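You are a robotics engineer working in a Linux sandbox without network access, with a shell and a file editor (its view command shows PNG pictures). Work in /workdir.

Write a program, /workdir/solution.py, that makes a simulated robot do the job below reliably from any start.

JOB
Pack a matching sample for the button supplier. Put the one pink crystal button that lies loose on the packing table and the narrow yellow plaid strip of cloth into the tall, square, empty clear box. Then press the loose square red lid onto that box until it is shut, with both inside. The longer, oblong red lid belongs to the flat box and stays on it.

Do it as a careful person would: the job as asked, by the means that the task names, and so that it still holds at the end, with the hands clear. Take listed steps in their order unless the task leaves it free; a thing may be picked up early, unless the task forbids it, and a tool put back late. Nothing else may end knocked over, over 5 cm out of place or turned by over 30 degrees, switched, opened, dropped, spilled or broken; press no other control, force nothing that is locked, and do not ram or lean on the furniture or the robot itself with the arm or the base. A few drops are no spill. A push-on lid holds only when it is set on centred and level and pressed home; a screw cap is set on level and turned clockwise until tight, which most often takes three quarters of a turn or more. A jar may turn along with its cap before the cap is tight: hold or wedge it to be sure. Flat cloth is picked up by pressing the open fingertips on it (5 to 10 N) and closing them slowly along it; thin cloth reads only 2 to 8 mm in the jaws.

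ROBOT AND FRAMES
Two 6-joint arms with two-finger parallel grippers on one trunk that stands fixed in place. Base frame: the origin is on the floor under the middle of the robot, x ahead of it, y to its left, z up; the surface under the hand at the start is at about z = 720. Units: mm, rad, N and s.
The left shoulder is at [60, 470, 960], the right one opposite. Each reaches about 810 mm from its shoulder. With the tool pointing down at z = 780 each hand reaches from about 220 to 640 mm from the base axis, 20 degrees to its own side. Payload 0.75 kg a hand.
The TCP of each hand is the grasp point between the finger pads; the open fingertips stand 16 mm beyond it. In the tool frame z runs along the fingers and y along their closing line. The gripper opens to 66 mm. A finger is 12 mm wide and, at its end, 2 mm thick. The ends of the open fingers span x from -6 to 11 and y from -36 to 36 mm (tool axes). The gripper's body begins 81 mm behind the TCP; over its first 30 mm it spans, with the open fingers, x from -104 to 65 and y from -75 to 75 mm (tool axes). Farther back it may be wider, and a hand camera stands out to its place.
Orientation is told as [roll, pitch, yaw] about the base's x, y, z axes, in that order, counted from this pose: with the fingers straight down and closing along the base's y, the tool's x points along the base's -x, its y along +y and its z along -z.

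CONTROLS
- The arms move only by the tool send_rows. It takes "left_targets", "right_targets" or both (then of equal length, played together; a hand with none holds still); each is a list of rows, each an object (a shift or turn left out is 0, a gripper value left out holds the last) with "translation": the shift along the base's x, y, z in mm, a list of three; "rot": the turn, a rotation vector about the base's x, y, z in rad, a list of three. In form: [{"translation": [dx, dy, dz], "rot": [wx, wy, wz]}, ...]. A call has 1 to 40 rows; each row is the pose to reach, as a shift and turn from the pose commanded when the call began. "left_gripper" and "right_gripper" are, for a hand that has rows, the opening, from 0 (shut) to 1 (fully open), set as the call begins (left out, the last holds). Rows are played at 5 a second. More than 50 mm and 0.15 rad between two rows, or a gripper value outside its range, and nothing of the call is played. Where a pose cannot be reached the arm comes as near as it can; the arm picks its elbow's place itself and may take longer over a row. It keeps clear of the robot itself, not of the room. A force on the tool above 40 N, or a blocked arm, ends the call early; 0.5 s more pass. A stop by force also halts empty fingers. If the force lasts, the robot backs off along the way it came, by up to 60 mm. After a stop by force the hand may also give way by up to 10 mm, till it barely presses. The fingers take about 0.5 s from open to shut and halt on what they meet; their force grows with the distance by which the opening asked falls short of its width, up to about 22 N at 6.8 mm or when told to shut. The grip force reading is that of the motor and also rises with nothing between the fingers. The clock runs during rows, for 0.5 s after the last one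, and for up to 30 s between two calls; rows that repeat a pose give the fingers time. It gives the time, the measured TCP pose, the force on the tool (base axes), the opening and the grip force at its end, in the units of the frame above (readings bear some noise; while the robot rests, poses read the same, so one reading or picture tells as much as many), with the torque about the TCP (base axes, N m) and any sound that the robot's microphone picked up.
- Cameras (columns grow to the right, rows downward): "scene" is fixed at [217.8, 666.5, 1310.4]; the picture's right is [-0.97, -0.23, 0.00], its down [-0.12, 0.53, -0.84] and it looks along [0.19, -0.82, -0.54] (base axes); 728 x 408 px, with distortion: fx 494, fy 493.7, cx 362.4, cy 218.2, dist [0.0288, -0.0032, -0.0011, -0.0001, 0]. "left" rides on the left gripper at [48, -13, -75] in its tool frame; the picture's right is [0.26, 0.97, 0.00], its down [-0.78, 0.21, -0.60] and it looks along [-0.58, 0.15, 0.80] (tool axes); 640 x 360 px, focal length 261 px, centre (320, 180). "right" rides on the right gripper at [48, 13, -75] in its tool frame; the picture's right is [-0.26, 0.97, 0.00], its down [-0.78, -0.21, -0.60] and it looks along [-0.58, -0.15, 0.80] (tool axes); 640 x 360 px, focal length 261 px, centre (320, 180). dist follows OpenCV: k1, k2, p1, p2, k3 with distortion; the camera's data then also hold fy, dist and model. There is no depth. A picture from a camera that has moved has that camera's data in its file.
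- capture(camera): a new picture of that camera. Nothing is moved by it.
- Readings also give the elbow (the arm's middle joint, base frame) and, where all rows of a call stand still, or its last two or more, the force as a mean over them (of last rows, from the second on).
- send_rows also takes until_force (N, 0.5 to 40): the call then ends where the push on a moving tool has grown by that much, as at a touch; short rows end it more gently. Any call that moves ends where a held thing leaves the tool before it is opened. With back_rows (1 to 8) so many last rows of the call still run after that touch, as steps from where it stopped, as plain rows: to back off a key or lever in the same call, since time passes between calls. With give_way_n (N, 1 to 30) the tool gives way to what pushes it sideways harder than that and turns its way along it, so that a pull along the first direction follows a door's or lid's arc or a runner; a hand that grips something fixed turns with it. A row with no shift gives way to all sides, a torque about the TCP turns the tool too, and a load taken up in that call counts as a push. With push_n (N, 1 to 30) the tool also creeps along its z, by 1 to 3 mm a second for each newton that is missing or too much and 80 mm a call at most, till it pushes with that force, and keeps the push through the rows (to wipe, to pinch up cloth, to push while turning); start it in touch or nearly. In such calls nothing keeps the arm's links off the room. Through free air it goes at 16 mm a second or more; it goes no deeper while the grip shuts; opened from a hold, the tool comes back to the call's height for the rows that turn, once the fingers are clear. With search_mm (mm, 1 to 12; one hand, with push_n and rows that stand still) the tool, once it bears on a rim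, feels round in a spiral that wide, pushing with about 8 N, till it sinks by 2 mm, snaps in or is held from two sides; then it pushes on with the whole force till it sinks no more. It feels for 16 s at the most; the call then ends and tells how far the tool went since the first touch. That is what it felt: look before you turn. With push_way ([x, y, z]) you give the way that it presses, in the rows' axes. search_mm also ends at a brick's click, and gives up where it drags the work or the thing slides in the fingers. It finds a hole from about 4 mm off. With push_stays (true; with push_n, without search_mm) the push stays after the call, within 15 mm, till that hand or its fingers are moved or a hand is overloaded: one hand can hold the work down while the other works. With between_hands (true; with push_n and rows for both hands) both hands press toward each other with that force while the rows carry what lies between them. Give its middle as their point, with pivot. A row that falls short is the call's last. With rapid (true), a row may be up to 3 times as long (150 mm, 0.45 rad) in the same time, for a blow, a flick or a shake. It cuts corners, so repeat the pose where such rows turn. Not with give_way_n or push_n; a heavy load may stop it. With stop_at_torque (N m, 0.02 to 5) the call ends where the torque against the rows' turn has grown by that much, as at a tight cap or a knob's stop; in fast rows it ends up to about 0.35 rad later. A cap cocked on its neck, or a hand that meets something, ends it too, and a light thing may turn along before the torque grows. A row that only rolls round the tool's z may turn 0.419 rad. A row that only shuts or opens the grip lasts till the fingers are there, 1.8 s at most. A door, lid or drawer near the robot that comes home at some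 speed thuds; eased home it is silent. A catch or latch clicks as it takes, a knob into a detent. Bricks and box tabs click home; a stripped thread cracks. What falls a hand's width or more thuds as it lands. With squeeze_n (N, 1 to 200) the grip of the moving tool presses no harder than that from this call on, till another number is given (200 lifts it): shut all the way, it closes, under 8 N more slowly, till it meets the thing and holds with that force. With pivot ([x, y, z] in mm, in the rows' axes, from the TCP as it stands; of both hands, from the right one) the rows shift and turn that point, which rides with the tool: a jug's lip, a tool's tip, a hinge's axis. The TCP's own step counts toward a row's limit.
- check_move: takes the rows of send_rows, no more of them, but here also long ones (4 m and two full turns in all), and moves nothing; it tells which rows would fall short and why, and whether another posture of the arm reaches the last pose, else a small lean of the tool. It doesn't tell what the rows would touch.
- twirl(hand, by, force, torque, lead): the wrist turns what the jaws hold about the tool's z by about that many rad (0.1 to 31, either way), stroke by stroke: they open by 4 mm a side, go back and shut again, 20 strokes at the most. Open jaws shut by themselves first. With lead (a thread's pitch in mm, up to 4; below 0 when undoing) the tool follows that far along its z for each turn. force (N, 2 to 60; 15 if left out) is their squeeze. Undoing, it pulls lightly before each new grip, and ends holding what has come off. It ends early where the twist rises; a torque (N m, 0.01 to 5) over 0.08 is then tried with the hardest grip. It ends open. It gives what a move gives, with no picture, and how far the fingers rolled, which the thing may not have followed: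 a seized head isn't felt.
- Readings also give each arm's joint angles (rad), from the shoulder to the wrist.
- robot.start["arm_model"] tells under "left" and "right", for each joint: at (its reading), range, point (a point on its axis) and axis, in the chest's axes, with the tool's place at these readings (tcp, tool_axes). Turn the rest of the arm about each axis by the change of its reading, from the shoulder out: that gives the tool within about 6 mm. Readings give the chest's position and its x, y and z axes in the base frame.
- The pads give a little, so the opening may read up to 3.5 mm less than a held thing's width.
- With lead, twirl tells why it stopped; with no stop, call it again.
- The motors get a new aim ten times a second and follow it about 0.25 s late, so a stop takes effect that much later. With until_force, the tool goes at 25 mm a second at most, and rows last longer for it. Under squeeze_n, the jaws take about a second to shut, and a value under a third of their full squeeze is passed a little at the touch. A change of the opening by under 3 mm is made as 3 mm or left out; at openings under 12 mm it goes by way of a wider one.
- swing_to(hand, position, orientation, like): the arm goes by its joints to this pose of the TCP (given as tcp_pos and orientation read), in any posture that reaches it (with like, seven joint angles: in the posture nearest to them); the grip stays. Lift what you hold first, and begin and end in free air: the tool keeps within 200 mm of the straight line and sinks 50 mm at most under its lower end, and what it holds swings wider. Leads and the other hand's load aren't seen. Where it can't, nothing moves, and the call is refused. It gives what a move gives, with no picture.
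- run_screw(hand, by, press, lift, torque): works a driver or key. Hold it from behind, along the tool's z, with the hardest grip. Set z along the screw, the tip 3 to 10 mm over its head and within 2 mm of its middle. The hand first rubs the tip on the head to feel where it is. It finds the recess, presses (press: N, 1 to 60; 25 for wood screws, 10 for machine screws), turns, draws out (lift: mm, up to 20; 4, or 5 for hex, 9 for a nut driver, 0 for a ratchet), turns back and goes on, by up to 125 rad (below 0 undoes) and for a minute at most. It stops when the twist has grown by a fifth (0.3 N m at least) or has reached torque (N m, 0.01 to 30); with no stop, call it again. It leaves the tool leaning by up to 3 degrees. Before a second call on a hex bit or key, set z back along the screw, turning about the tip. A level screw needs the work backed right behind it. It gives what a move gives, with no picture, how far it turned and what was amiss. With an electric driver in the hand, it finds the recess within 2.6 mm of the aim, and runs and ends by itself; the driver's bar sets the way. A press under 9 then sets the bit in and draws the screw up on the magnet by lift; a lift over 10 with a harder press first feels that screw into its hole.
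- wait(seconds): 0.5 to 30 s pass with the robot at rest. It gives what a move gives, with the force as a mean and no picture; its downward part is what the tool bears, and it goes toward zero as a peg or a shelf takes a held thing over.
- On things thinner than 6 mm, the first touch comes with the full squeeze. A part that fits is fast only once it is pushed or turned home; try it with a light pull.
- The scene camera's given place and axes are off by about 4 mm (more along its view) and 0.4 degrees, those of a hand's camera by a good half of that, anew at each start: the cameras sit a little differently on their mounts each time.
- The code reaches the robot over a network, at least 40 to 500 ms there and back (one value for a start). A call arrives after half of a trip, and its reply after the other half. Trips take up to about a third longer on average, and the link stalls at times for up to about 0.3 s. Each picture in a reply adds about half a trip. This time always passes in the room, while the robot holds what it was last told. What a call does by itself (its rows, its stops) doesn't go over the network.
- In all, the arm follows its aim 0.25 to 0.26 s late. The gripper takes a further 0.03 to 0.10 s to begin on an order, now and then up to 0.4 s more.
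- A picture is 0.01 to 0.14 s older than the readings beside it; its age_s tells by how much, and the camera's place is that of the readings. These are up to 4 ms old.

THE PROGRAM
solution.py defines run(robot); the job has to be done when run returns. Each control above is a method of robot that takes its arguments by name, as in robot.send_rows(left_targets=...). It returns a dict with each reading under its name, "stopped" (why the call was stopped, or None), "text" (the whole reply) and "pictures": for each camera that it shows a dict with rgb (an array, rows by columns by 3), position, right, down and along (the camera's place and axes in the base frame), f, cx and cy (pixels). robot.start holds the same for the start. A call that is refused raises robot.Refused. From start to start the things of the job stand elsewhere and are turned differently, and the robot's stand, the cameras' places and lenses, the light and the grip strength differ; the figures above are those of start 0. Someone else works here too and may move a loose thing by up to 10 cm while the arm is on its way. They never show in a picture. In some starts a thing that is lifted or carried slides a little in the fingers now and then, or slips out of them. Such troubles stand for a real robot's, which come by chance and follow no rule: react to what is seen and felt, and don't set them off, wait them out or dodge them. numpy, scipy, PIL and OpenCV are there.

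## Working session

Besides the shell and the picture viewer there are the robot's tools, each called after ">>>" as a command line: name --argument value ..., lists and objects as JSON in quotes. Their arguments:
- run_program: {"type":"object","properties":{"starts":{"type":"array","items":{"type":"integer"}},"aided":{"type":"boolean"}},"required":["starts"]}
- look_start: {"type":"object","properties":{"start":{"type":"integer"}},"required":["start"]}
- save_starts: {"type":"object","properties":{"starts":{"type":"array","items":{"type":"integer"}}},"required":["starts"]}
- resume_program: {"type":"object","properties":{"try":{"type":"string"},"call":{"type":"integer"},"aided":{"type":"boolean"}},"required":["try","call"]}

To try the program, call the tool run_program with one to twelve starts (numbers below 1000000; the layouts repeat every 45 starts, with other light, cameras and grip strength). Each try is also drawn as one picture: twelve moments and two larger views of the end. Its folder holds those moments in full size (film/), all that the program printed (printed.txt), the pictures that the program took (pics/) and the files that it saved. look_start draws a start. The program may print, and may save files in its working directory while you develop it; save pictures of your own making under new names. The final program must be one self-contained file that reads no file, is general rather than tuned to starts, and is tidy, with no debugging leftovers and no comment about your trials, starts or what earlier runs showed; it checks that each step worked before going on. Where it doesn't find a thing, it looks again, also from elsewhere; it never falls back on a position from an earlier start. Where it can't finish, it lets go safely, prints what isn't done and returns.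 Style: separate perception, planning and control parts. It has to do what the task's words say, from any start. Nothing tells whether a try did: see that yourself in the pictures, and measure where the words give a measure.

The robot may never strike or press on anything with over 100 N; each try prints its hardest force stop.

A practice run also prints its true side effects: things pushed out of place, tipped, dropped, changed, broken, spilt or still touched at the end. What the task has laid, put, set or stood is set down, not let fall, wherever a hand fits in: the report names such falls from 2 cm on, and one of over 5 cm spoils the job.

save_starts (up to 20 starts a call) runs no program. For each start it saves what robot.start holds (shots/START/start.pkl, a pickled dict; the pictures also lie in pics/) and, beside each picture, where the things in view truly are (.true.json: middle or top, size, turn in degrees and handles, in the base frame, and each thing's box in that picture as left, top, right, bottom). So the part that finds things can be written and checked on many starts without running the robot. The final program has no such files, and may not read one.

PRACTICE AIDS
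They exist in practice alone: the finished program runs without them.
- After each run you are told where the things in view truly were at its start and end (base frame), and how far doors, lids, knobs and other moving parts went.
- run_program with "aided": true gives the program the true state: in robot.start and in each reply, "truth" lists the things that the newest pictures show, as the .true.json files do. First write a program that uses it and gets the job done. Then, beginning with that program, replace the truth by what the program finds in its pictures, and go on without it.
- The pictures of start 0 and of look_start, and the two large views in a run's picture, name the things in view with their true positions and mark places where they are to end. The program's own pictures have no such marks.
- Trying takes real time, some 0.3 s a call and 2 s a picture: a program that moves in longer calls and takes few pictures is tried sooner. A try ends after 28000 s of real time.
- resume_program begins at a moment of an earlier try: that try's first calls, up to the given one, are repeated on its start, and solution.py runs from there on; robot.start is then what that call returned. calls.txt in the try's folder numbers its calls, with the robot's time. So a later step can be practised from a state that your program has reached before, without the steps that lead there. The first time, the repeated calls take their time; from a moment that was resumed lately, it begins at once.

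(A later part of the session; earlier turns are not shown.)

```bash
cd /workdir; mkdir -p v; cat > mont.py <<'E'
import sys,cv2,numpy as np
def mont(files,out,cols=2,scale=1.0,labels=None):
    ims=[]
    for i,f in enumerate(files):
        im=cv2.imread(f) if isinstance(f,str) else f
        if scale!=1: im=cv2.resize(im,None,fx=scale,fy=scale,interpolation=cv2.INTER_AREA if scale<1 else cv2.INTER_CUBIC)
        im=im.copy()
        lab=labels[i] if labels else (f[-32:] if isinstance(f,str) else str(i))
        cv2.putText(im,lab,(3,14),cv2.FONT_HERSHEY_SIMPLEX,0.45,(0,255,255),1,cv2.LINE_AA)
        ims.append(im)
    h=max(i.shape[0] for i in ims); w=max(i.shape[1] for i in ims)
    rows=(len(ims)+cols-1)//cols
    M=np.zeros((rows*h,cols*w,3),np.uint8)
    for k,im in enumerate(ims):
        M[(k//cols)*h:(k//cols)*h+im.shape[0],(k%cols)*w:(k%cols)*w+im.shape[1]]=im
    cv2.imwrite(out,M)
if __name__=='__main__':
    mont(sys.argv[4:],sys.argv[1],int(sys.argv[2]),float(sys.argv[3]))
E
python3 mont.py v/a.png 2 1 shots/{1,2,3,5,9,10}/pics/000_scene.png
python3 mont.py v/b.png 2 1 shots/{11,18,34,37,39,41}/pics/000_scene.png
python3 - <<'E'
import json,pickle
for s in range(0,50,3):
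    d=pickle.load(open(f'/workdir/shots/{s}/start.pkl','rb'))
    p=d['pictures']['scene']
    print(s,p['position'],p['along'],p['f'],p['rgb'].shape,d['left_tcp_pos'],d['right_tcp_pos'],d['pictures']['left']['f'],d['chest position'])
t=json.load(open('/workdir/shots/1/pics/000_left.true.json'))
for x in t['things']: print(x)
E
```

```text
0 [ 217.8  666.5 1310.4] [ 0.1891 -0.8175 -0.544 ] 494.0 (408, 728, 3) [313.4, 165.5, 1098.7] [329.5, -127.5, 997.8] 260.6 [-0.2, 0.1, 960.2]
3 [ 524.9  -83.3 1667.9] [-0.3348  0.0897 -0.938 ] 573.9 (408, 728, 3) [339.8, 100.5, 997.2] [352.5, -225.7, 1029.9] 260.6 [0.1, -0.1, 960.1]
6 [ 553.7    2.2 1666.7] [-0.2663 -0.0889 -0.9598] 537.0 (408, 728, 3) [334.7, 116.6, 998.5] [345.5, -235.5, 1060.0] 260.6 [-0.1, -0.0, 960.1]
9 [ 283.   235.1 1697.5] [-0.0426 -0.2504 -0.9672] 552.3 (408, 728, 3) [275.0, 91.0, 1077.0] [265.5, -116.8, 1072.0] 260.6 [0.0, -0.0, 959.9]
12 [ 574.6  723.  1201. ] [-0.2595 -0.8691 -0.4211] 462.5 (408, 728, 3) [270.6, 105.0, 1072.7] [329.2, -129.9, 1035.9] 260.6 [-0.1, 0.2, 960.0]
15 [ 146.6    6.8 1687.3] [ 0.1765 -0.0431 -0.9834] 573.9 (408, 728, 3) [378.3, 178.4, 998.2] [374.3, -185.7, 998.7] 260.6 [-0.1, 0.1, 959.9]
18 [ 628.7  -34.1 1620.5] [-0.4122  0.0014 -0.9111] 573.9 (408, 728, 3) [284.9, 54.8, 1057.6] [304.6, -179.6, 1090.9] 260.6 [0.1, -0.0, 960.0]
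21 [ 542.9  158.4 1674.6] [-0.2898 -0.1853 -0.939 ] 542.6 (408, 728, 3) [306.1, 179.4, 1086.9] [327.5, -134.5, 1033.1] 260.6 [-0.2, -0.1, 960.2]
24 [ 627.5  133.  1640.9] [-0.3795 -0.1389 -0.9147] 549.4 (408, 728, 3) [325.6, 140.0, 1051.1] [329.2, -129.9, 999.1] 260.6 [-0.1, -0.1, 959.9]
27 [ 391.8  -77.1 1695.1] [-0.0331  0.0436 -0.9985] 573.9 (408, 728, 3) [262.1, 125.1, 1073.7] [339.0, -102.1, 997.8] 260.6 [-0.0, -0.0, 959.9]
30 [ 342.   117.1 1683.8] [-0.0025 -0.1275 -0.9918] 572.5 (408, 728, 3) [325.3, 139.4, 1039.1] [343.0, -86.3, 997.0] 260.6 [-0.1, -0.0, 960.1]
33 [ 554.5 -194.8 1628.1] [-0.1713  0.2869 -0.9425] 573.9 (408, 728, 3) [366.8, 201.0, 1027.0] [331.9, -123.3, 1040.1] 260.6 [-0.2, -0.1, 960.1]
36 [ 506.8 -125.8 1667.7] [-0.1926  0.1355 -0.9719] 573.9 (408, 728, 3) [328.3, 131.7, 998.2] [324.0, -142.7, 1053.2] 260.6 [-0.1, -0.1, 960.0]
39 [ 105.2  -70.  1716.7] [ 0.1765  0.1058 -0.9786] 573.9 (408, 728, 3) [310.0, 172.1, 1097.6] [338.0, -104.8, 997.9] 260.6 [0.1, 0.0, 960.1]
42 [ 363.9 -138.1 1713.3] [-0.0508  0.0996 -0.9937] 573.9 (408, 728, 3) [277.9, 85.4, 1062.3] [400.5, -249.8, 1050.9] 260.6 [0.1, 0.1, 960.1]
45 [ 151.3  685.9 1231.8] [ 0.2757 -0.855  -0.4393] 488.0 (408, 728, 3) [333.1, 120.1, 998.5] [327.2, -133.9, 1057.3] 260.6 [-0.1, -0.1, 960.0]
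48 [ 488.4 -201.  1641.1] [-0.2358  0.2521 -0.9385] 573.9 (408, 728, 3) [344.4, 83.8, 997.1] [312.6, -166.9, 1070.3] 260.6 [-0.0, -0.3, 959.8]
{'name': 'crystal button', 'centre': [213.0, 145.0, 723.0], 'size': [14.0, 14.0, 5.0], 'yaw': -116.0, 'tilt': 0, 'foot_top_z': [720.0, 725.0]}
{'name': 'tall lidded box', 'centre': [440.0, 90.0, 766.0], 'size': [117.0, 117.0, 93.0], 'yaw': 141.0, 'tilt': 0, 'foot_top_z': [720.0, 813.0], 'box': [110, 0, 253, 101]}
{'name': 'plaid strip', 'centre': [426.0, 297.0, 721.0], 'corners': [[451.0, 268.0, 721.0], [433.0, 322.0, 721.0], [383.0, 323.0, 721.0], [416.0, 254.0, 724.0]], 'top_z': 724.0, 'own_corners': [[383.0, 323.0, 721.0], [416.0, 254.0, 724.0], [451.0, 268.0, 721.0], [445.0, 304.0, 721.0]], 'lies_open': 1.0, 'box': [327, 66, 382, 107]}
{'name': 'lid', 'centre': [397.0, -80.0, 791.0], 'size': [125.0, 125.0, 17.0], 'yaw': -90.0, 'tilt': 7, 'foot_top_z': [774.0, 808.0], 'box': [0, 0, 99, 45]}
{'name': 'lid', 'centre': [440.0, -70.0, 779.0], 'size': [170.0, 98.0, 17.0], 'yaw': 0.0, 'tilt': 0, 'foot_top_z': [771.0, 788.0], 'box': [13, 11, 110, 96]}
{'name': 'flat button box', 'centre': [440.0, -70.0, 750.0], 'size': [162.0, 90.0, 61.0], 'yaw': 0.0, 'tilt': 0, 'foot_top_z': [720.0, 781.0], 'box': [98, 0, 125, 80]}
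{'name': 'lilac crystal button', 'centre': [553.0, 287.0, 723.0], 'size': [14.0, 14.0, 5.0], 'yaw': -6.0, 'tilt': 2, 'foot_top_z': [720.0, 726.0], 'box': [318, 159, 326, 167]}
{'name': 'lilac crystal button', 'centre': [564.0, 261.0, 723.0], 'size': [14.0, 14.0, 5.0], 'yaw': 26.0, 'tilt': 2, 'foot_top_z': [720.0, 726.0], 'box': [301, 161, 309, 168]}
{'name': 'lilac crystal button', 'centre': [566.0, 280.0, 723.0], 'size': [14.0, 14.0, 5.0], 'yaw': 4.0, 'tilt': 0, 'foot_top_z': [720.0, 726.0], 'box': [311, 165, 319, 172]}
{'name': 'lilac crystal button', 'centre': [567.0, 296.0, 723.0], 'size': [14.0, 14.0, 5.0], 'yaw': -76.0, 'tilt': 0, 'foot_top_z': [720.0, 726.0], 'box': [320, 168, 329, 175]}
{'name': 'lilac crystal button', 'centre': [578.0, 268.0, 723.0], 'size': [14.0, 14.0, 5.0], 'yaw': 86.0, 'tilt': 0, 'foot_top_z': [720.0, 726.0], 'box': [303, 168, 311, 176]}
{'name': 'small zip bag', 'centre': [584.0, 287.0, 724.0], 'corners': [[637.0, 277.0, 722.0], [612.0, 332.0, 721.0], [532.0, 296.0, 725.0], [556.0, 242.0, 725.0]], 'top_z': 731.0, 'own_corners': [[532.0, 296.0, 725.0], [556.0, 242.0, 725.0], [637.0, 277.0, 722.0], [612.0, 332.0, 721.0]], 'lies_open': 1.0, 'box': [296, 156, 336, 198]}
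{'name': 'lilac crystal button', 'centre': [581.0, 301.0, 723.0], 'size': [14.0, 14.0, 5.0], 'yaw': -36.0, 'tilt': 0, 'foot_top_z': [720.0, 726.0], 'box': [321, 175, 329, 182]}
{'name': 'lilac crystal button', 'centre': [586.0, 287.0, 723.0], 'size': [14.0, 14.0, 5.0], 'yaw': -86.0, 'tilt': 0, 'foot_top_z': [720.0, 726.0], 'box': [312, 175, 320, 182]}
{'name': 'lilac crystal button', 'centre': [596.0, 275.0, 723.0], 'size': [14.0, 14.0, 5.0], 'yaw': -28.0, 'tilt': 1, 'foot_top_z': [720.0, 726.0], 'box': [305, 178, 312, 185]}
{'name': 'lilac crystal button', 'centre': [484.0, 474.0, 729.0], 'size': [14.0, 14.0, 5.0], 'yaw': 42.0, 'tilt': 12, 'foot_top_z': [725.0, 733.0]}
```

View /workdir/v/a.png

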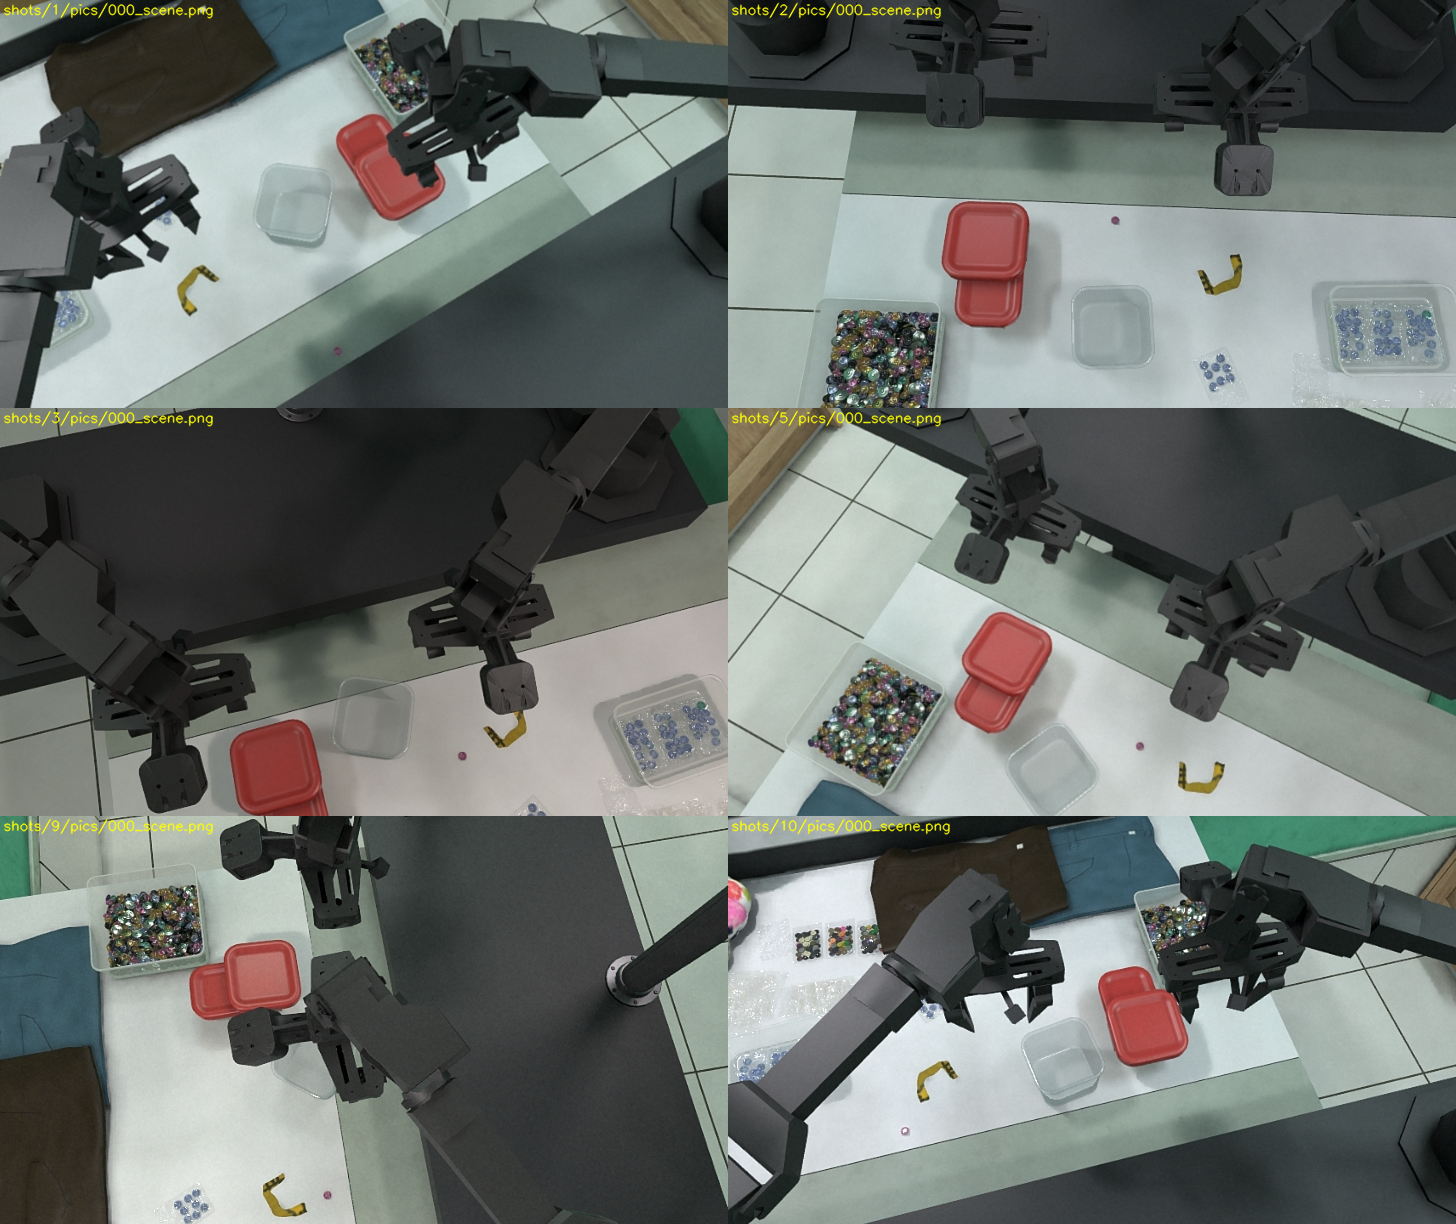

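View /workdir/v/b.png

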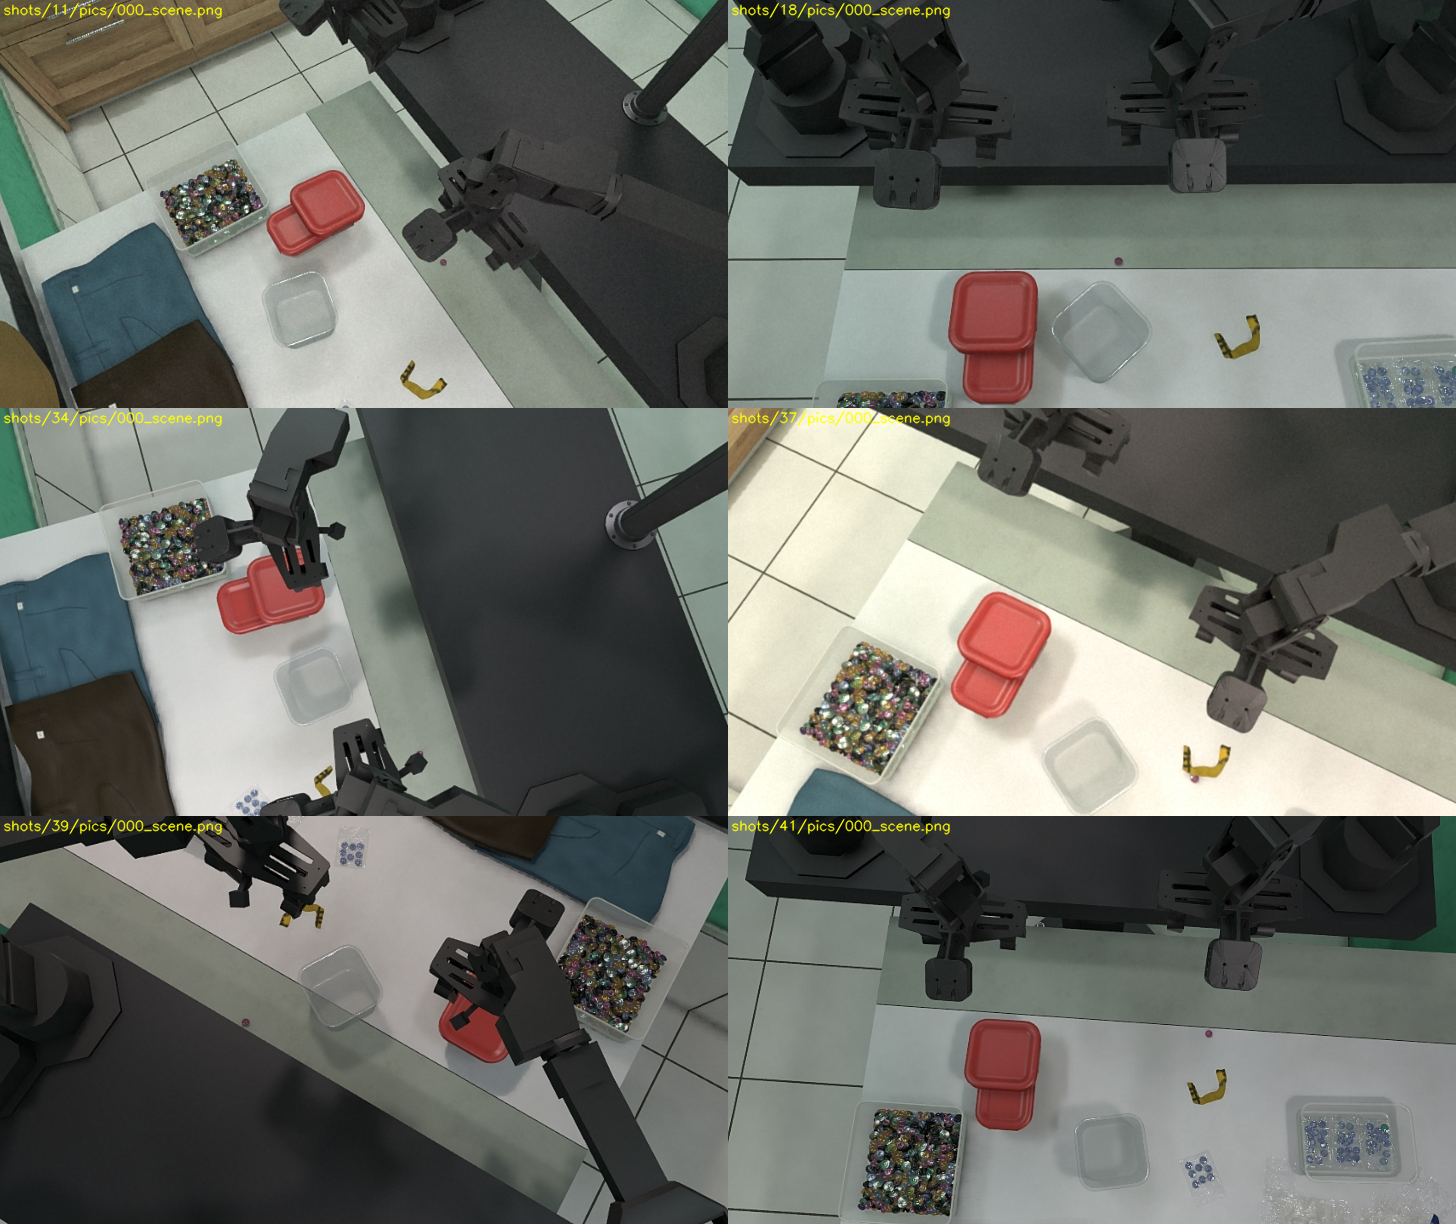

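```bash
cd /workdir; cat > z.py <<'E'
import json,cv2,numpy as np
from mont import mont
def crop(s,cam,name,pad=15,size=360,big=False):
    t=json.load(open(f'shots/{s}/pics/000_{cam}.true.json'))['things']
    im=cv2.imread(f'shots/{s}/pics/000_{cam}.png')
    for x in t:
        if x['name']==name and 'box' in x and (name!='lid' or x['size'][0]<150):
            l,tp,r,b=x['box']; cx,cy=(l+r)//2,(tp+b)//2; h=max(r-l,b-tp)//2+pad
            im=cv2.copyMakeBorder(im,200,200,200,200,cv2.BORDER_CONSTANT)
            return cv2.resize(im[cy-h+200:cy+h+200,cx-h+200:cx+h+200],(size,size),interpolation=cv2.INTER_CUBIC)
    return np.zeros((size,size,3),np.uint8)
if __name__=='__main__':
    ims=[crop(s,c,n) for n in ('lid','tall lidded box','plaid strip') for s,c in ((0,'scene'),(12,'scene'),(45,'scene'),(2,'scene'))]
    mont(ims,'v/a.png',4)
    mont([f'shots/{s}/pics/000_{c}.png' for s in (3,9,18) for c in ('left','right')],'v/b.png',2)
E
python3 z.py
```

```text
(no output)
```

View /workdir/v/a.png

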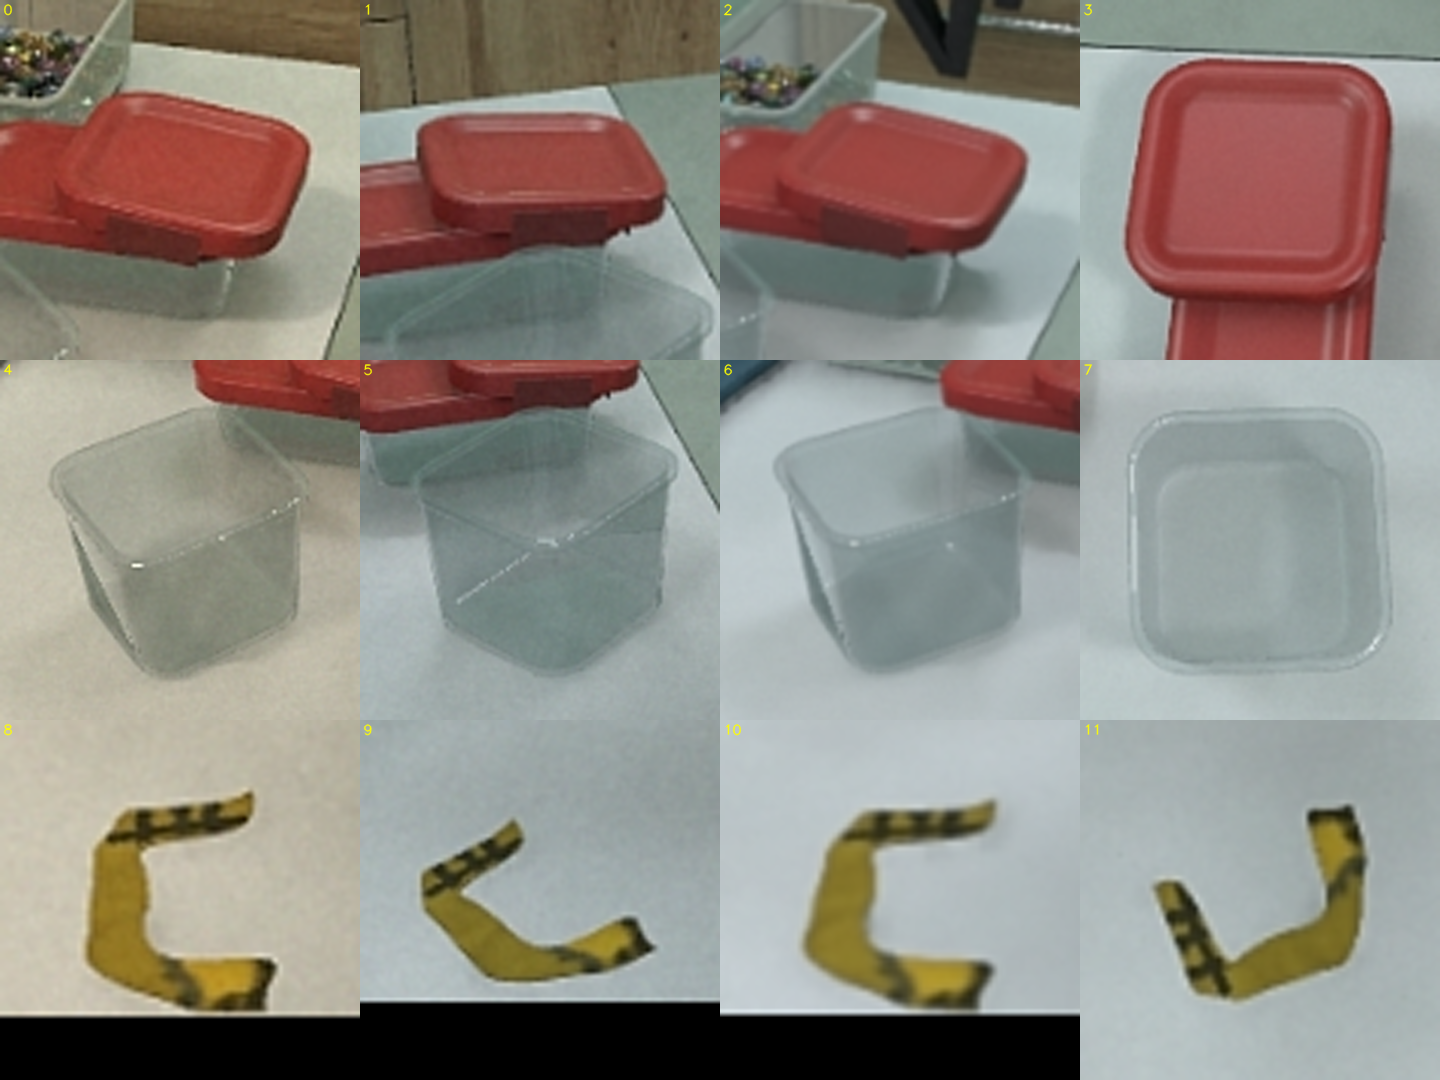

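View /workdir/v/b.png

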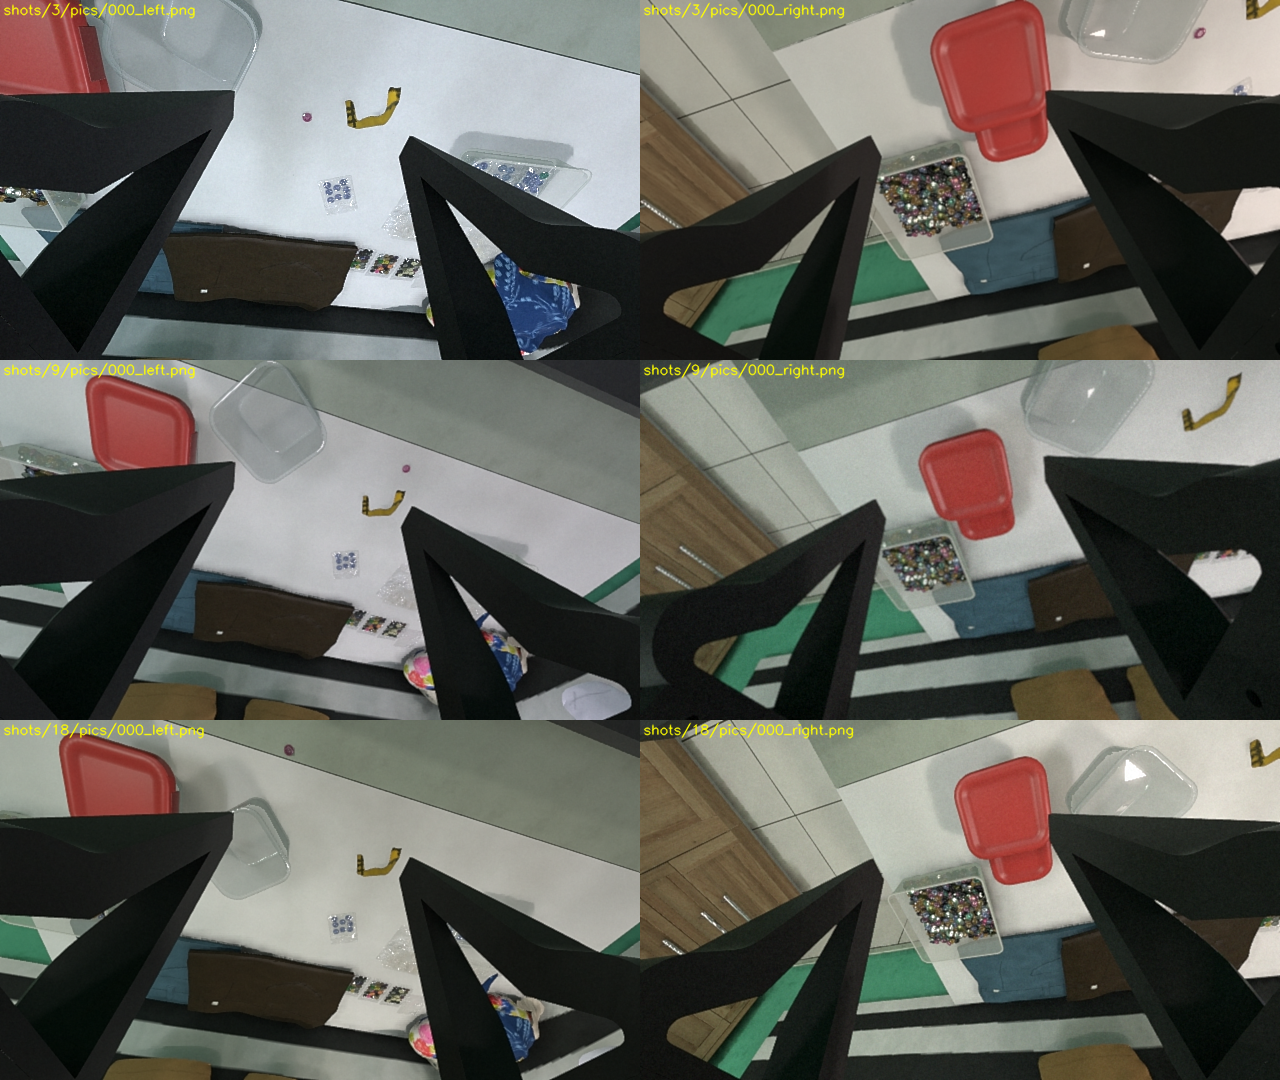

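```bash
cd /workdir; cat > base.py <<'E'
import numpy as np, pickle, time
from scipy.spatial.transform import Rotation as Rot
R0=np.diag([-1.,1,-1])
def rpy(r,p,y): return Rot.from_euler('xyz',[r,p,y]).as_matrix()@R0
LOG=[]
class Arm:
    def __init__(s,robot,side,rd=None):
        s.r=robot; s.side=side; s.rd=rd or robot.start; s.p=s.pos(); s.R=s.rot()
    def pos(s): return np.array(s.rd[s.side+'_tcp_pos'],float)
    def rot(s): return rpy(*s.rd[s.side+'_orientation'])
    def go(s,p=None,R=None,grip=None,step=40,rstep=0.12,hold=0,tag='',**kw):
        p=s.p if p is None else np.array(p,float); R=s.R if R is None else R
        d=p-s.p; w=Rot.from_matrix(R@s.R.T).as_rotvec()
        n=int(max(1,np.ceil(np.linalg.norm(d)/step),np.ceil(np.linalg.norm(w)/rstep)))
        rows=[dict(translation=(d*k/n).tolist(),rot=(w*k/n).tolist()) for k in range(1,n+1)]
        rows+=[rows[-1]]*hold
        a={s.side+'_targets':rows}
        if grip is not None: a[s.side+'_gripper']=grip
        t=time.time()
        s.rd=s.r.send_rows(**a,**kw)
        s.p,s.R=p,R
        s.show(tag,t)
        return s.rd
    def show(s,tag,t=None):
        rd=s.rd; k=s.side
        e=Rot.from_matrix(s.rot()@s.R.T).as_rotvec()
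        print(f"{tag} {k} t={rd['time_s']} cmd={s.p.round(1)} err={(s.pos()-s.p).round(1)} rerr={np.degrees(e).round(1)} F={rd[k+'_force']} op={rd[k+'_opening']} ff={rd[k+'_finger_force']} stop={rd['stopped']} pics={list(rd.get('pictures',{}))}", '' if t is None else f'{time.time()-t:.1f}s')
        LOG.append((tag,k,s.p.copy(),s.R.copy(),rd))
def truth(rd,name):
    for x in rd['truth'] if isinstance(rd['truth'],list) else rd['truth']['things']:
        if x['name']==name and (name!='lid' or x['size'][0]<150): return x
def dump(): pickle.dump(LOG,open('log.pkl','wb'))
E
cat > e1.py <<'E'
def run(robot):
    print(type(robot.start['truth']), [m for m in dir(robot) if not m.startswith('_')])
    L=Arm(robot,'left'); R=Arm(robot,'right')
    lid=np.array(truth(robot.start,'lid')['centre']); box=np.array(truth(robot.start,'tall lidded box')['centre'])
    try:
        rd=L.go([330,330,1000],rpy(0,0,0),tag='aside',hold=2)
        print(rd['text']); print(rd.keys())
        R.go(lid+[0,0,130],rpy(0,0,0),tag='over',hold=2)
        c=robot.capture(camera='scene'); print(c['text']); print(c.keys()); LOG.append(('scene','',0,0,c))
        R.go(lid+[-30,0,60],rpy(0,0,0),tag='near',hold=2)
        R.go(lid+[-110,0,10],rpy(0,0,0),tag='low',hold=2)
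        R.go(lid+[-120,0,-20],rpy(0,-0.5,0),tag='side',hold=2)
        R.go(lid+[-120,0,120],rpy(0,0,0),tag='up',hold=2)
        R.go([330,-330,1000],rpy(0,0,0),tag='aside',hold=2)
        L.go(box+[0,0,150],rpy(0,0,0),tag='overbox',hold=2)
        L.go(box+[0,0,80],rpy(0,0,0),tag='overbox2',hold=2,grip=0)
        L.go(lid+[0,110,100],rpy(0,0,-1.57),tag='tab',hold=2,grip=1)
        L.go(lid+[0,110,50],rpy(0,0,-1.57),tag='tab',hold=2,grip=1)
        c=robot.capture(camera='scene'); LOG.append(('scene','',0,0,c))
        print(robot.check_move(left_targets=[dict(translation=[600,0,0])]))
    finally: dump()
E
cat base.py e1.py > solution.py
```

```text
(no output)
```

>>> run_program --starts '[0]' --aided true

```text
start 0: the program ran to its end; ended at 21 s after 14 calls; force stops 0; side effects: none; picture: runs/005_start0/film.png
truly, at the start (base frame, mm): crystal button middle [258.0, 178.0, 723.0], turned 93.0 degrees; tall lidded box middle [517.0, 62.0, 766.0], turned 139.0 degrees; plaid strip middle [476.0, 247.0, 721.0], its own corners [[433.0, 273.0, 721.0], [466.0, 204.0, 724.0], [501.0, 218.0, 721.0], [495.0, 254.0, 721.0]], 100% lying open; lid middle [447.0, -130.0, 791.0], turned -90.0 degrees; lid middle [490.0, -120.0, 779.0], turned 0.0 degrees; flat button box middle [490.0, -120.0, 750.0], turned 0.0 degrees; square tub middle [640.0, -280.0, 754.0], turned -90.0 degrees
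truly, at the end (base frame, mm): crystal button middle [258.0, 178.0, 723.0], turned 93.0 degrees; tall lidded box middle [518.0, 61.0, 766.0], turned 140.0 degrees; plaid strip middle [476.0, 247.0, 721.0], its own corners [[433.0, 273.0, 721.0], [466.0, 204.0, 724.0], [501.0, 218.0, 721.0], [495.0, 254.0, 721.0]], 100% lying open; lid middle [447.0, -130.0, 791.0], turned -90.0 degrees; lid middle [490.0, -120.0, 779.0], turned 0.0 degrees; flat button box middle [490.0, -120.0, 750.0], turned 0.0 degrees; lilac crystal button middle [614.0, 211.0, 723.0], turned 26.0 degrees; lilac crystal button middle [603.0, 237.0, 723.0], turned -6.0 degrees; lilac crystal button middle [628.0, 218.0, 723.0], turned 86.0 degrees; lilac crystal button middle [616.0, 230.0, 723.0], turned 4.0 degrees; lilac crystal button middle [617.0, 246.0, 723.0], turned -76.0 degrees; small zip bag middle [634.0, 237.0, 724.0], its own corners [[582.0, 246.0, 725.0], [606.0, 192.0, 725.0], [687.0, 227.0, 722.0], [662.0, 282.0, 721.0]], 100% lying open; lilac crystal button middle [645.0, 225.0, 723.0], turned -28.0 degrees; lilac crystal button middle [636.0, 237.0, 723.0], turned -86.0 degrees; lilac crystal button middle [631.0, 251.0, 723.0], turned -36.0 degrees; square tub middle [640.0, -280.0, 754.0], turned -90.0 degrees
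 box', 'centre': [518.0, 61.0, 766.0], 'size': [117.0, 117.0, 93.0], 'yaw': 140.0, 'tilt': 0, 'foot_top_z': [720.0, 813.0]}, {'name': 'plaid strip', 'centre': [476.0, 247.0, 721.0], 'corners': [[501.0, 218.0, 721.0], [483.0, 272.0, 721.0], [433.0, 273.0, 721.0], [466.0, 204.0, 724.0]], 'top_z': 724.0, 'own_corners': [[433.0, 273.0, 721.0], [466.0, 204.0, 724.0], [501.0, 218.0, 721.0], [495.0, 254.0, 721.0]], 'lies_open': 1.0}, {'name': 'lid', 'centre': [447.0, -130.0, 791.0], 'size': [125.0, 125.0, 17.0], 'yaw': -90.0, 'tilt': 7, 'foot_top_z': [774.0, 808.0]}, {'name': 'lid', 'centre': [490.0, -120.0, 779.0], 'size': [170.0, 98.0, 17.0], 'yaw': 0.0, 'tilt': 0, 'foot_top_z': [771.0, 788.0]}, {'name': 'flat button box', 'centre': [490.0, -120.0, 750.0], 'size': [162.0, 90.0, 61.0], 'yaw': 0.0, 'tilt': 0, 'foot_top_z': [720.0, 781.0]}, {'name': 'lilac crystal button', 'centre': [614.0, 211.0, 723.0], 'size': [14.0, 14.0, 5.0], 'yaw': 26.0, 'tilt': 2, 'foot_top_z': [720.0, 726.0]}, {'name': 'lilac crystal button', 'centre': [603.0, 237.0, 723.0], 'size': [14.0, 14.0, 5.0], 'yaw': -6.0, 'tilt': 2, 'foot_top_z': [720.0, 726.0]}, {'name': 'lilac crystal button', 'centre': [628.0, 218.0, 723.0], 'size': [14.0, 14.0, 5.0], 'yaw': 86.0, 'tilt': 0, 'foot_top_z': [720.0, 726.0]}, {'name': 'lilac crystal button', 'centre': [616.0, 230.0, 723.0], 'size': [14.0, 14.0, 5.0], 'yaw': 4.0, 'tilt': 0, 'foot_top_z': [720.0, 726.0]}, {'name': 'lilac crystal button', 'centre': [617.0, 246.0, 723.0], 'size': [14.0, 14.0, 5.0], 'yaw': -76.0, 'tilt': 0, 'foot_top_z': [720.0, 726.0]}, {'name': 'small zip bag', 'centre': [634.0, 237.0, 724.0], 'corners': [[687.0, 227.0, 722.0], [662.0, 282.0, 721.0], [582.0, 246.0, 725.0], [606.0, 192.0, 725.0]], 'top_z': 731.0, 'own_corners': [[582.0, 246.0, 725.0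], [606.0, 192.0, 725.0], [687.0, 227.0, 722.0], [662.0, 282.0, 721.0]], 'lies_open': 1.0}, {'name': 'lilac crystal button', 'centre': [645.0, 225.0, 723.0], 'size': [14.0, 14.0, 5.0], 'yaw': -28.0, 'tilt': 1, 'foot_top_z': [720.0, 726.0]}, {'name': 'lilac crystal button', 'centre': [636.0, 237.0, 723.0], 'size': [14.0, 14.0, 5.0], 'yaw': -86.0, 'tilt': 0, 'foot_top_z': [720.0, 726.0]}, {'name': 'lilac crystal button', 'centre': [631.0, 251.0, 723.0], 'size': [14.0, 14.0, 5.0], 'yaw': -36.0, 'tilt': 0, 'foot_top_z': [720.0, 726.0]}, {'name': 'square tub', 'centre': [640.0, -280.0, 754.0], 'size': [183.0, 195.0, 68.0], 'yaw': -90.0, 'tilt': 0, 'foot_top_z': [720.0, 788.0]}], 'pictures': {}}
```

```bash
cd /workdir/runs/005_start0; ls . pics film; cut -c1-330 printed.txt; cat calls.txt | cut -c1-200
```

```text
.:
calls.txt
film
film.png
log.pkl
pics
printed.txt
solution.py

film:
00_0s.png
01_0s.png
02_4s.png
03_4s.png
04_11s.png
05_11s.png
06_17s.png
07_17s.png
08_21s.png
09_21s.png
10_21s.png
11_21s.png

pics:
000_left.json
000_left.png
000_right.json
000_right.png
000_scene.json
000_scene.png
003_scene.json
003_scene.png
015_scene.json
015_scene.png
<class 'list'> ['Refused', 'start']
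aside left t=2.0 cmd=[ 330.  330. 1000.] err=[-1.4  0.1 -1. ] rerr=[0.1 0.9 0.1] F=[12.1, -7.5, 3.5] op=66.1 ff=0.0 stop=None pics=[] 0.7s
time_s: 2.0
left_tcp_pos: [328.6, 330.1, 999.0]
left_orientation: [0.002, 0.016, 0.002]
left_force: [12.1, -7.5, 3.5]
left_mean force: [12.41, -7.08, 3.17]
left_moment: [0.23, 0.31, 0.02]
left_opening: 66.1
left_finger_force: 0.0
left_joint angles: [0.476, -0.152, 0.0, 1.948, 0.005, 1.361, 0.475]
left_elbow: [72.2, 464.0, 1266.0]
right_tcp_pos: [329.3, -127.3, 997.6]
right_orientation: [-0.007, 0.012, 0.0]
right_force: [3.0, 4.2, 1.9]
right_mean force: [2.52, 3.75, 2.58]
right_moment: [-0.29, 0.17, 0.01]
right_opening: 66.1
right_finger_force: 0.0
right_joint angles: [0.902, 0.281, 0.0, 1.403, 0.005, 1.47, 0.901]
right_elbow: [147.0, -360.0, 1232.0]
left joints allow a turn about the tool's z of: [3.491, -2.443]
chest position: [-0.2, 0.1, 960.2]
chest axes: [[1.0, 0.0, 0.0], [0.0, 1.0, 0.0], [0.0, 0.0, 1.0]]
dict_keys(['stopped', 'text', 'time_s', 'left_tcp_pos', 'left_orientation', 'left_force', 'left_mean force', 'left_moment', 'left_opening', 'left_finger_force', 'left_joint angles', 'left_elbow', 'right_tcp_pos', 'right_orientation', 'right_force', 'right_mean force', 'right_moment', 'right_opening', 'right_finger_force', 'right
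over right t=3.7 cmd=[ 447. -130.  921.] err=[-4.9 -2.   1.1] rerr=[-0.   0.4  0.1] F=[-15.5, -13.5, -1.9] op=66.1 ff=0.1 stop=None pics=[] 0.6s
taken
dict_keys(['stopped', 'text', 'taken', 'truth', 'pictures'])
near right t=5.1 cmd=[ 417. -130.  851.] err=[-1.5 -2.   3.1] rerr=[ 0.4 -0.1  0.1] F=[5.0, 2.6, 3.4] op=66.1 ff=0.0 stop=None pics=[] 0.5s
low right t=6.7 cmd=[ 337. -130.  801.] err=[-3.2 -5.2 -7.6] rerr=[-0.9  0.8  0. ] F=[11.9, 13.3, -5.0] op=66.1 ff=0.0 stop=None pics=[] 0.6s
side right t=8.6 cmd=[ 327. -130.  771.] err=[1.  0.  5.7] rerr=[ 0.8 -0.5  0.3] F=[3.5, 4.2, 1.6] op=66.1 ff=0.1 stop=None pics=[] 0.7s
up right t=10.6 cmd=[ 327. -130.  911.] err=[ -4.3  -3.7 -11.1] rerr=[-1.1  0.8  0.1] F=[-1.8, -2.3, -9.5] op=66.1 ff=0.0 stop=None pics=[] 0.7s
aside right t=12.7 cmd=[ 330. -330. 1000.] err=[2.  2.3 1.2] rerr=[ 0.5  0.2 -0. ] F=[12.5, 7.0, 0.9] op=66.1 ff=0.2 stop=None pics=[] 1.1s
overbox left t=15.2 cmd=[517.  62. 916.] err=[-18.3  25.5  -1.8] rerr=[ 0.5  0.9 -0.1] F=[0.0, 1.0, 1.6] op=66.1 ff=0.0 stop=None pics=[] 1.0s
overbox2 left t=16.6 cmd=[517.  62. 846.] err=[-18.6  25.4   3.5] rerr=[0.  0.4 0. ] F=[-22.6, 19.6, -0.9] op=0.0 ff=17.2 stop=None pics=[] 0.5s
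tab left t=19.5 cmd=[447. -20. 891.] err=[-1.1 42.6 -2.9] rerr=[-0.3  1.  19.7] F=[2.4, -2.2, 3.2] op=66.1 ff=0.2 stop=None pics=[] 1.3s
tab left t=20.9 cmd=[447. -20. 841.] err=[-5.1 46.5 -6.2] rerr=[ 0.7  1.5 19.7] F=[-20.2, 23.2, 1.4] op=66.1 ff=0.1 stop=None pics=[] 0.5s
{'stopped': None, 'text': 'left hand would fall short: row 1 (row 1: joint 2 at its end (1 is at the shoulder); short by 585.0 mm and 0.0 rad; no clear posture reaches the last pose from here)', 'left hand would fall short': 'row 1 (row 1: joint 2 at its end (1 is at the shoulder); short by 585.0 mm and 0.0 rad; no clear posture
1 2.0 s send_rows
2 3.7 s send_rows
3 3.8 s capture
4 5.1 s send_rows
5 6.7 s send_rows
6 8.6 s send_rows
7 10.6 s send_rows
8 12.7 s send_rows
9 15.2 s send_rows
10 16.6 s send_rows
11 19.5 s send_rows
12 20.9 s send_rows
13 20.9 s capture
14 21.0 s check_move
```

View /workdir/runs/005_start0/film.png

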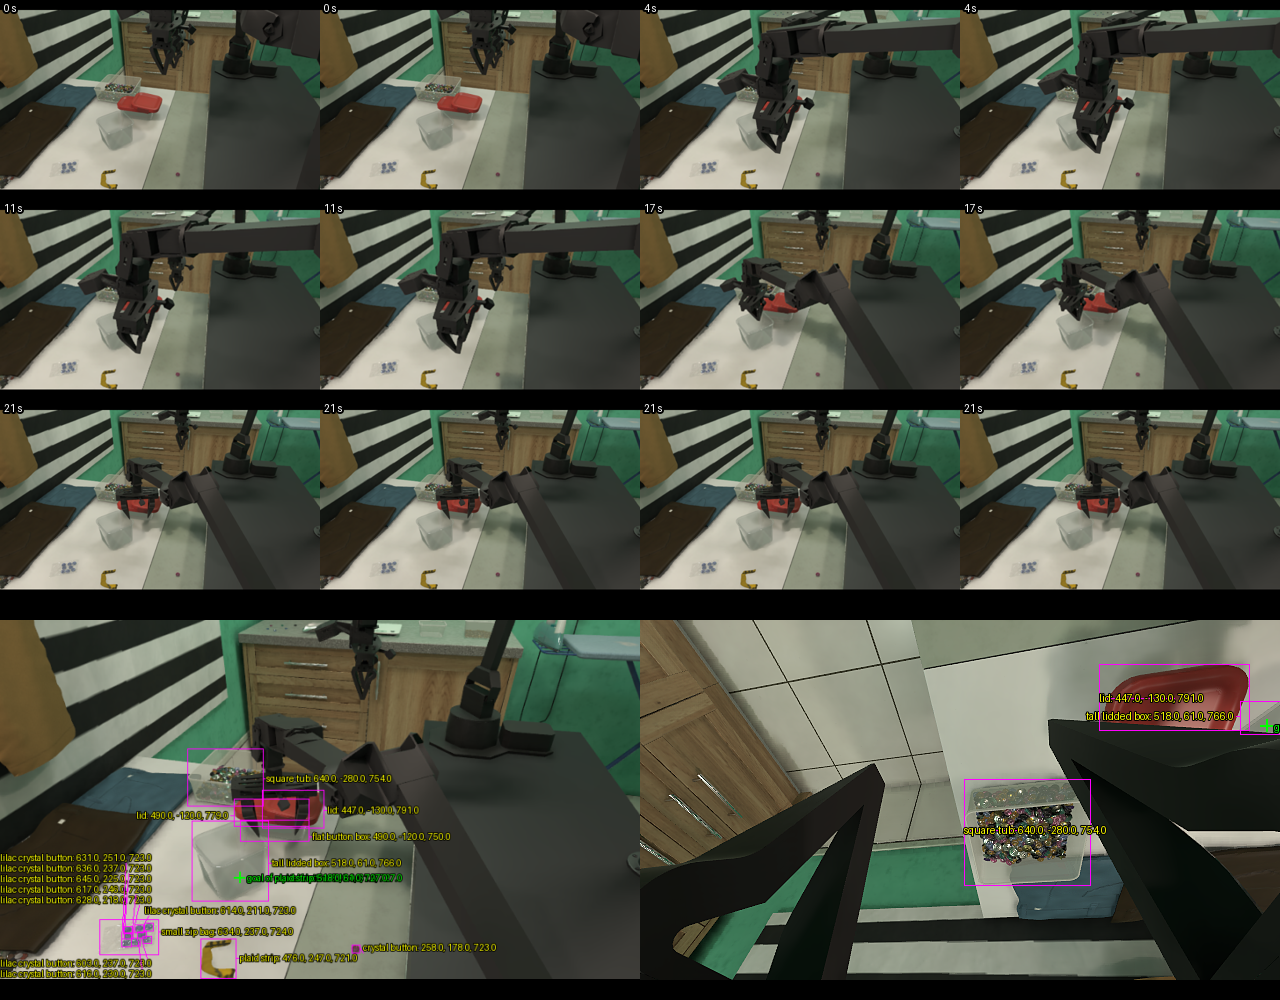

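```bash
cd /workdir; cat >> base.py <<'E'
def snap(robot,cam,tag=''):
    t=time.time(); c=robot.capture(camera=cam); LOG.append(('pic:'+tag,cam,0,0,c)); print('  pic',cam,tag,f'{time.time()-t:.1f}s'); return c['pictures'][cam]
E
cat > e1.py <<'E'
def run(robot):
    L=Arm(robot,'left'); R=Arm(robot,'right')
    lid=np.array(truth(robot.start,'lid')['centre']); box=np.array(truth(robot.start,'tall lidded box')['centre'])
    try:
        R.go(lid+[-30,0,130],rpy(0,0,0),tag='over',hold=2); snap(robot,'right')
        R.go(lid+[-30,0,60],rpy(0,0,0),tag='near',hold=2); snap(robot,'right')
        R.go(lid+[-110,0,10],rpy(0,0,0),tag='low',hold=2); snap(robot,'right')
        R.go(lid+[-120,0,-25],rpy(0,-0.8,0),tag='side',hold=2); snap(robot,'right')
        R.go(lid+[-120,0,120],rpy(0,0,0),tag='up',hold=2,grip=0); snap(robot,'right')
        R.go([330,-330,1000],rpy(0,0,0),tag='aside',hold=2,grip=1)
        L.go(box+[-60,30,150],rpy(0,0,0),tag='overbox',hold=2); snap(robot,'left')
        L.go(box+[-60,30,100],rpy(0,0,0),tag='overbox2',hold=2,grip=0); snap(robot,'left')
        L.go(lid+[-40,160,100],rpy(-0.4,-0.2,-1.2),tag='tab',hold=2,grip=1); snap(robot,'left')
        L.go(lid+[-40,130,0],rpy(-0.6,-0.2,-1.2),tag='tab',hold=2,grip=1); snap(robot,'left')
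        snap(robot,'scene')
    finally: dump()
E
cat base.py e1.py > solution.py
```

```text
(no output)
```

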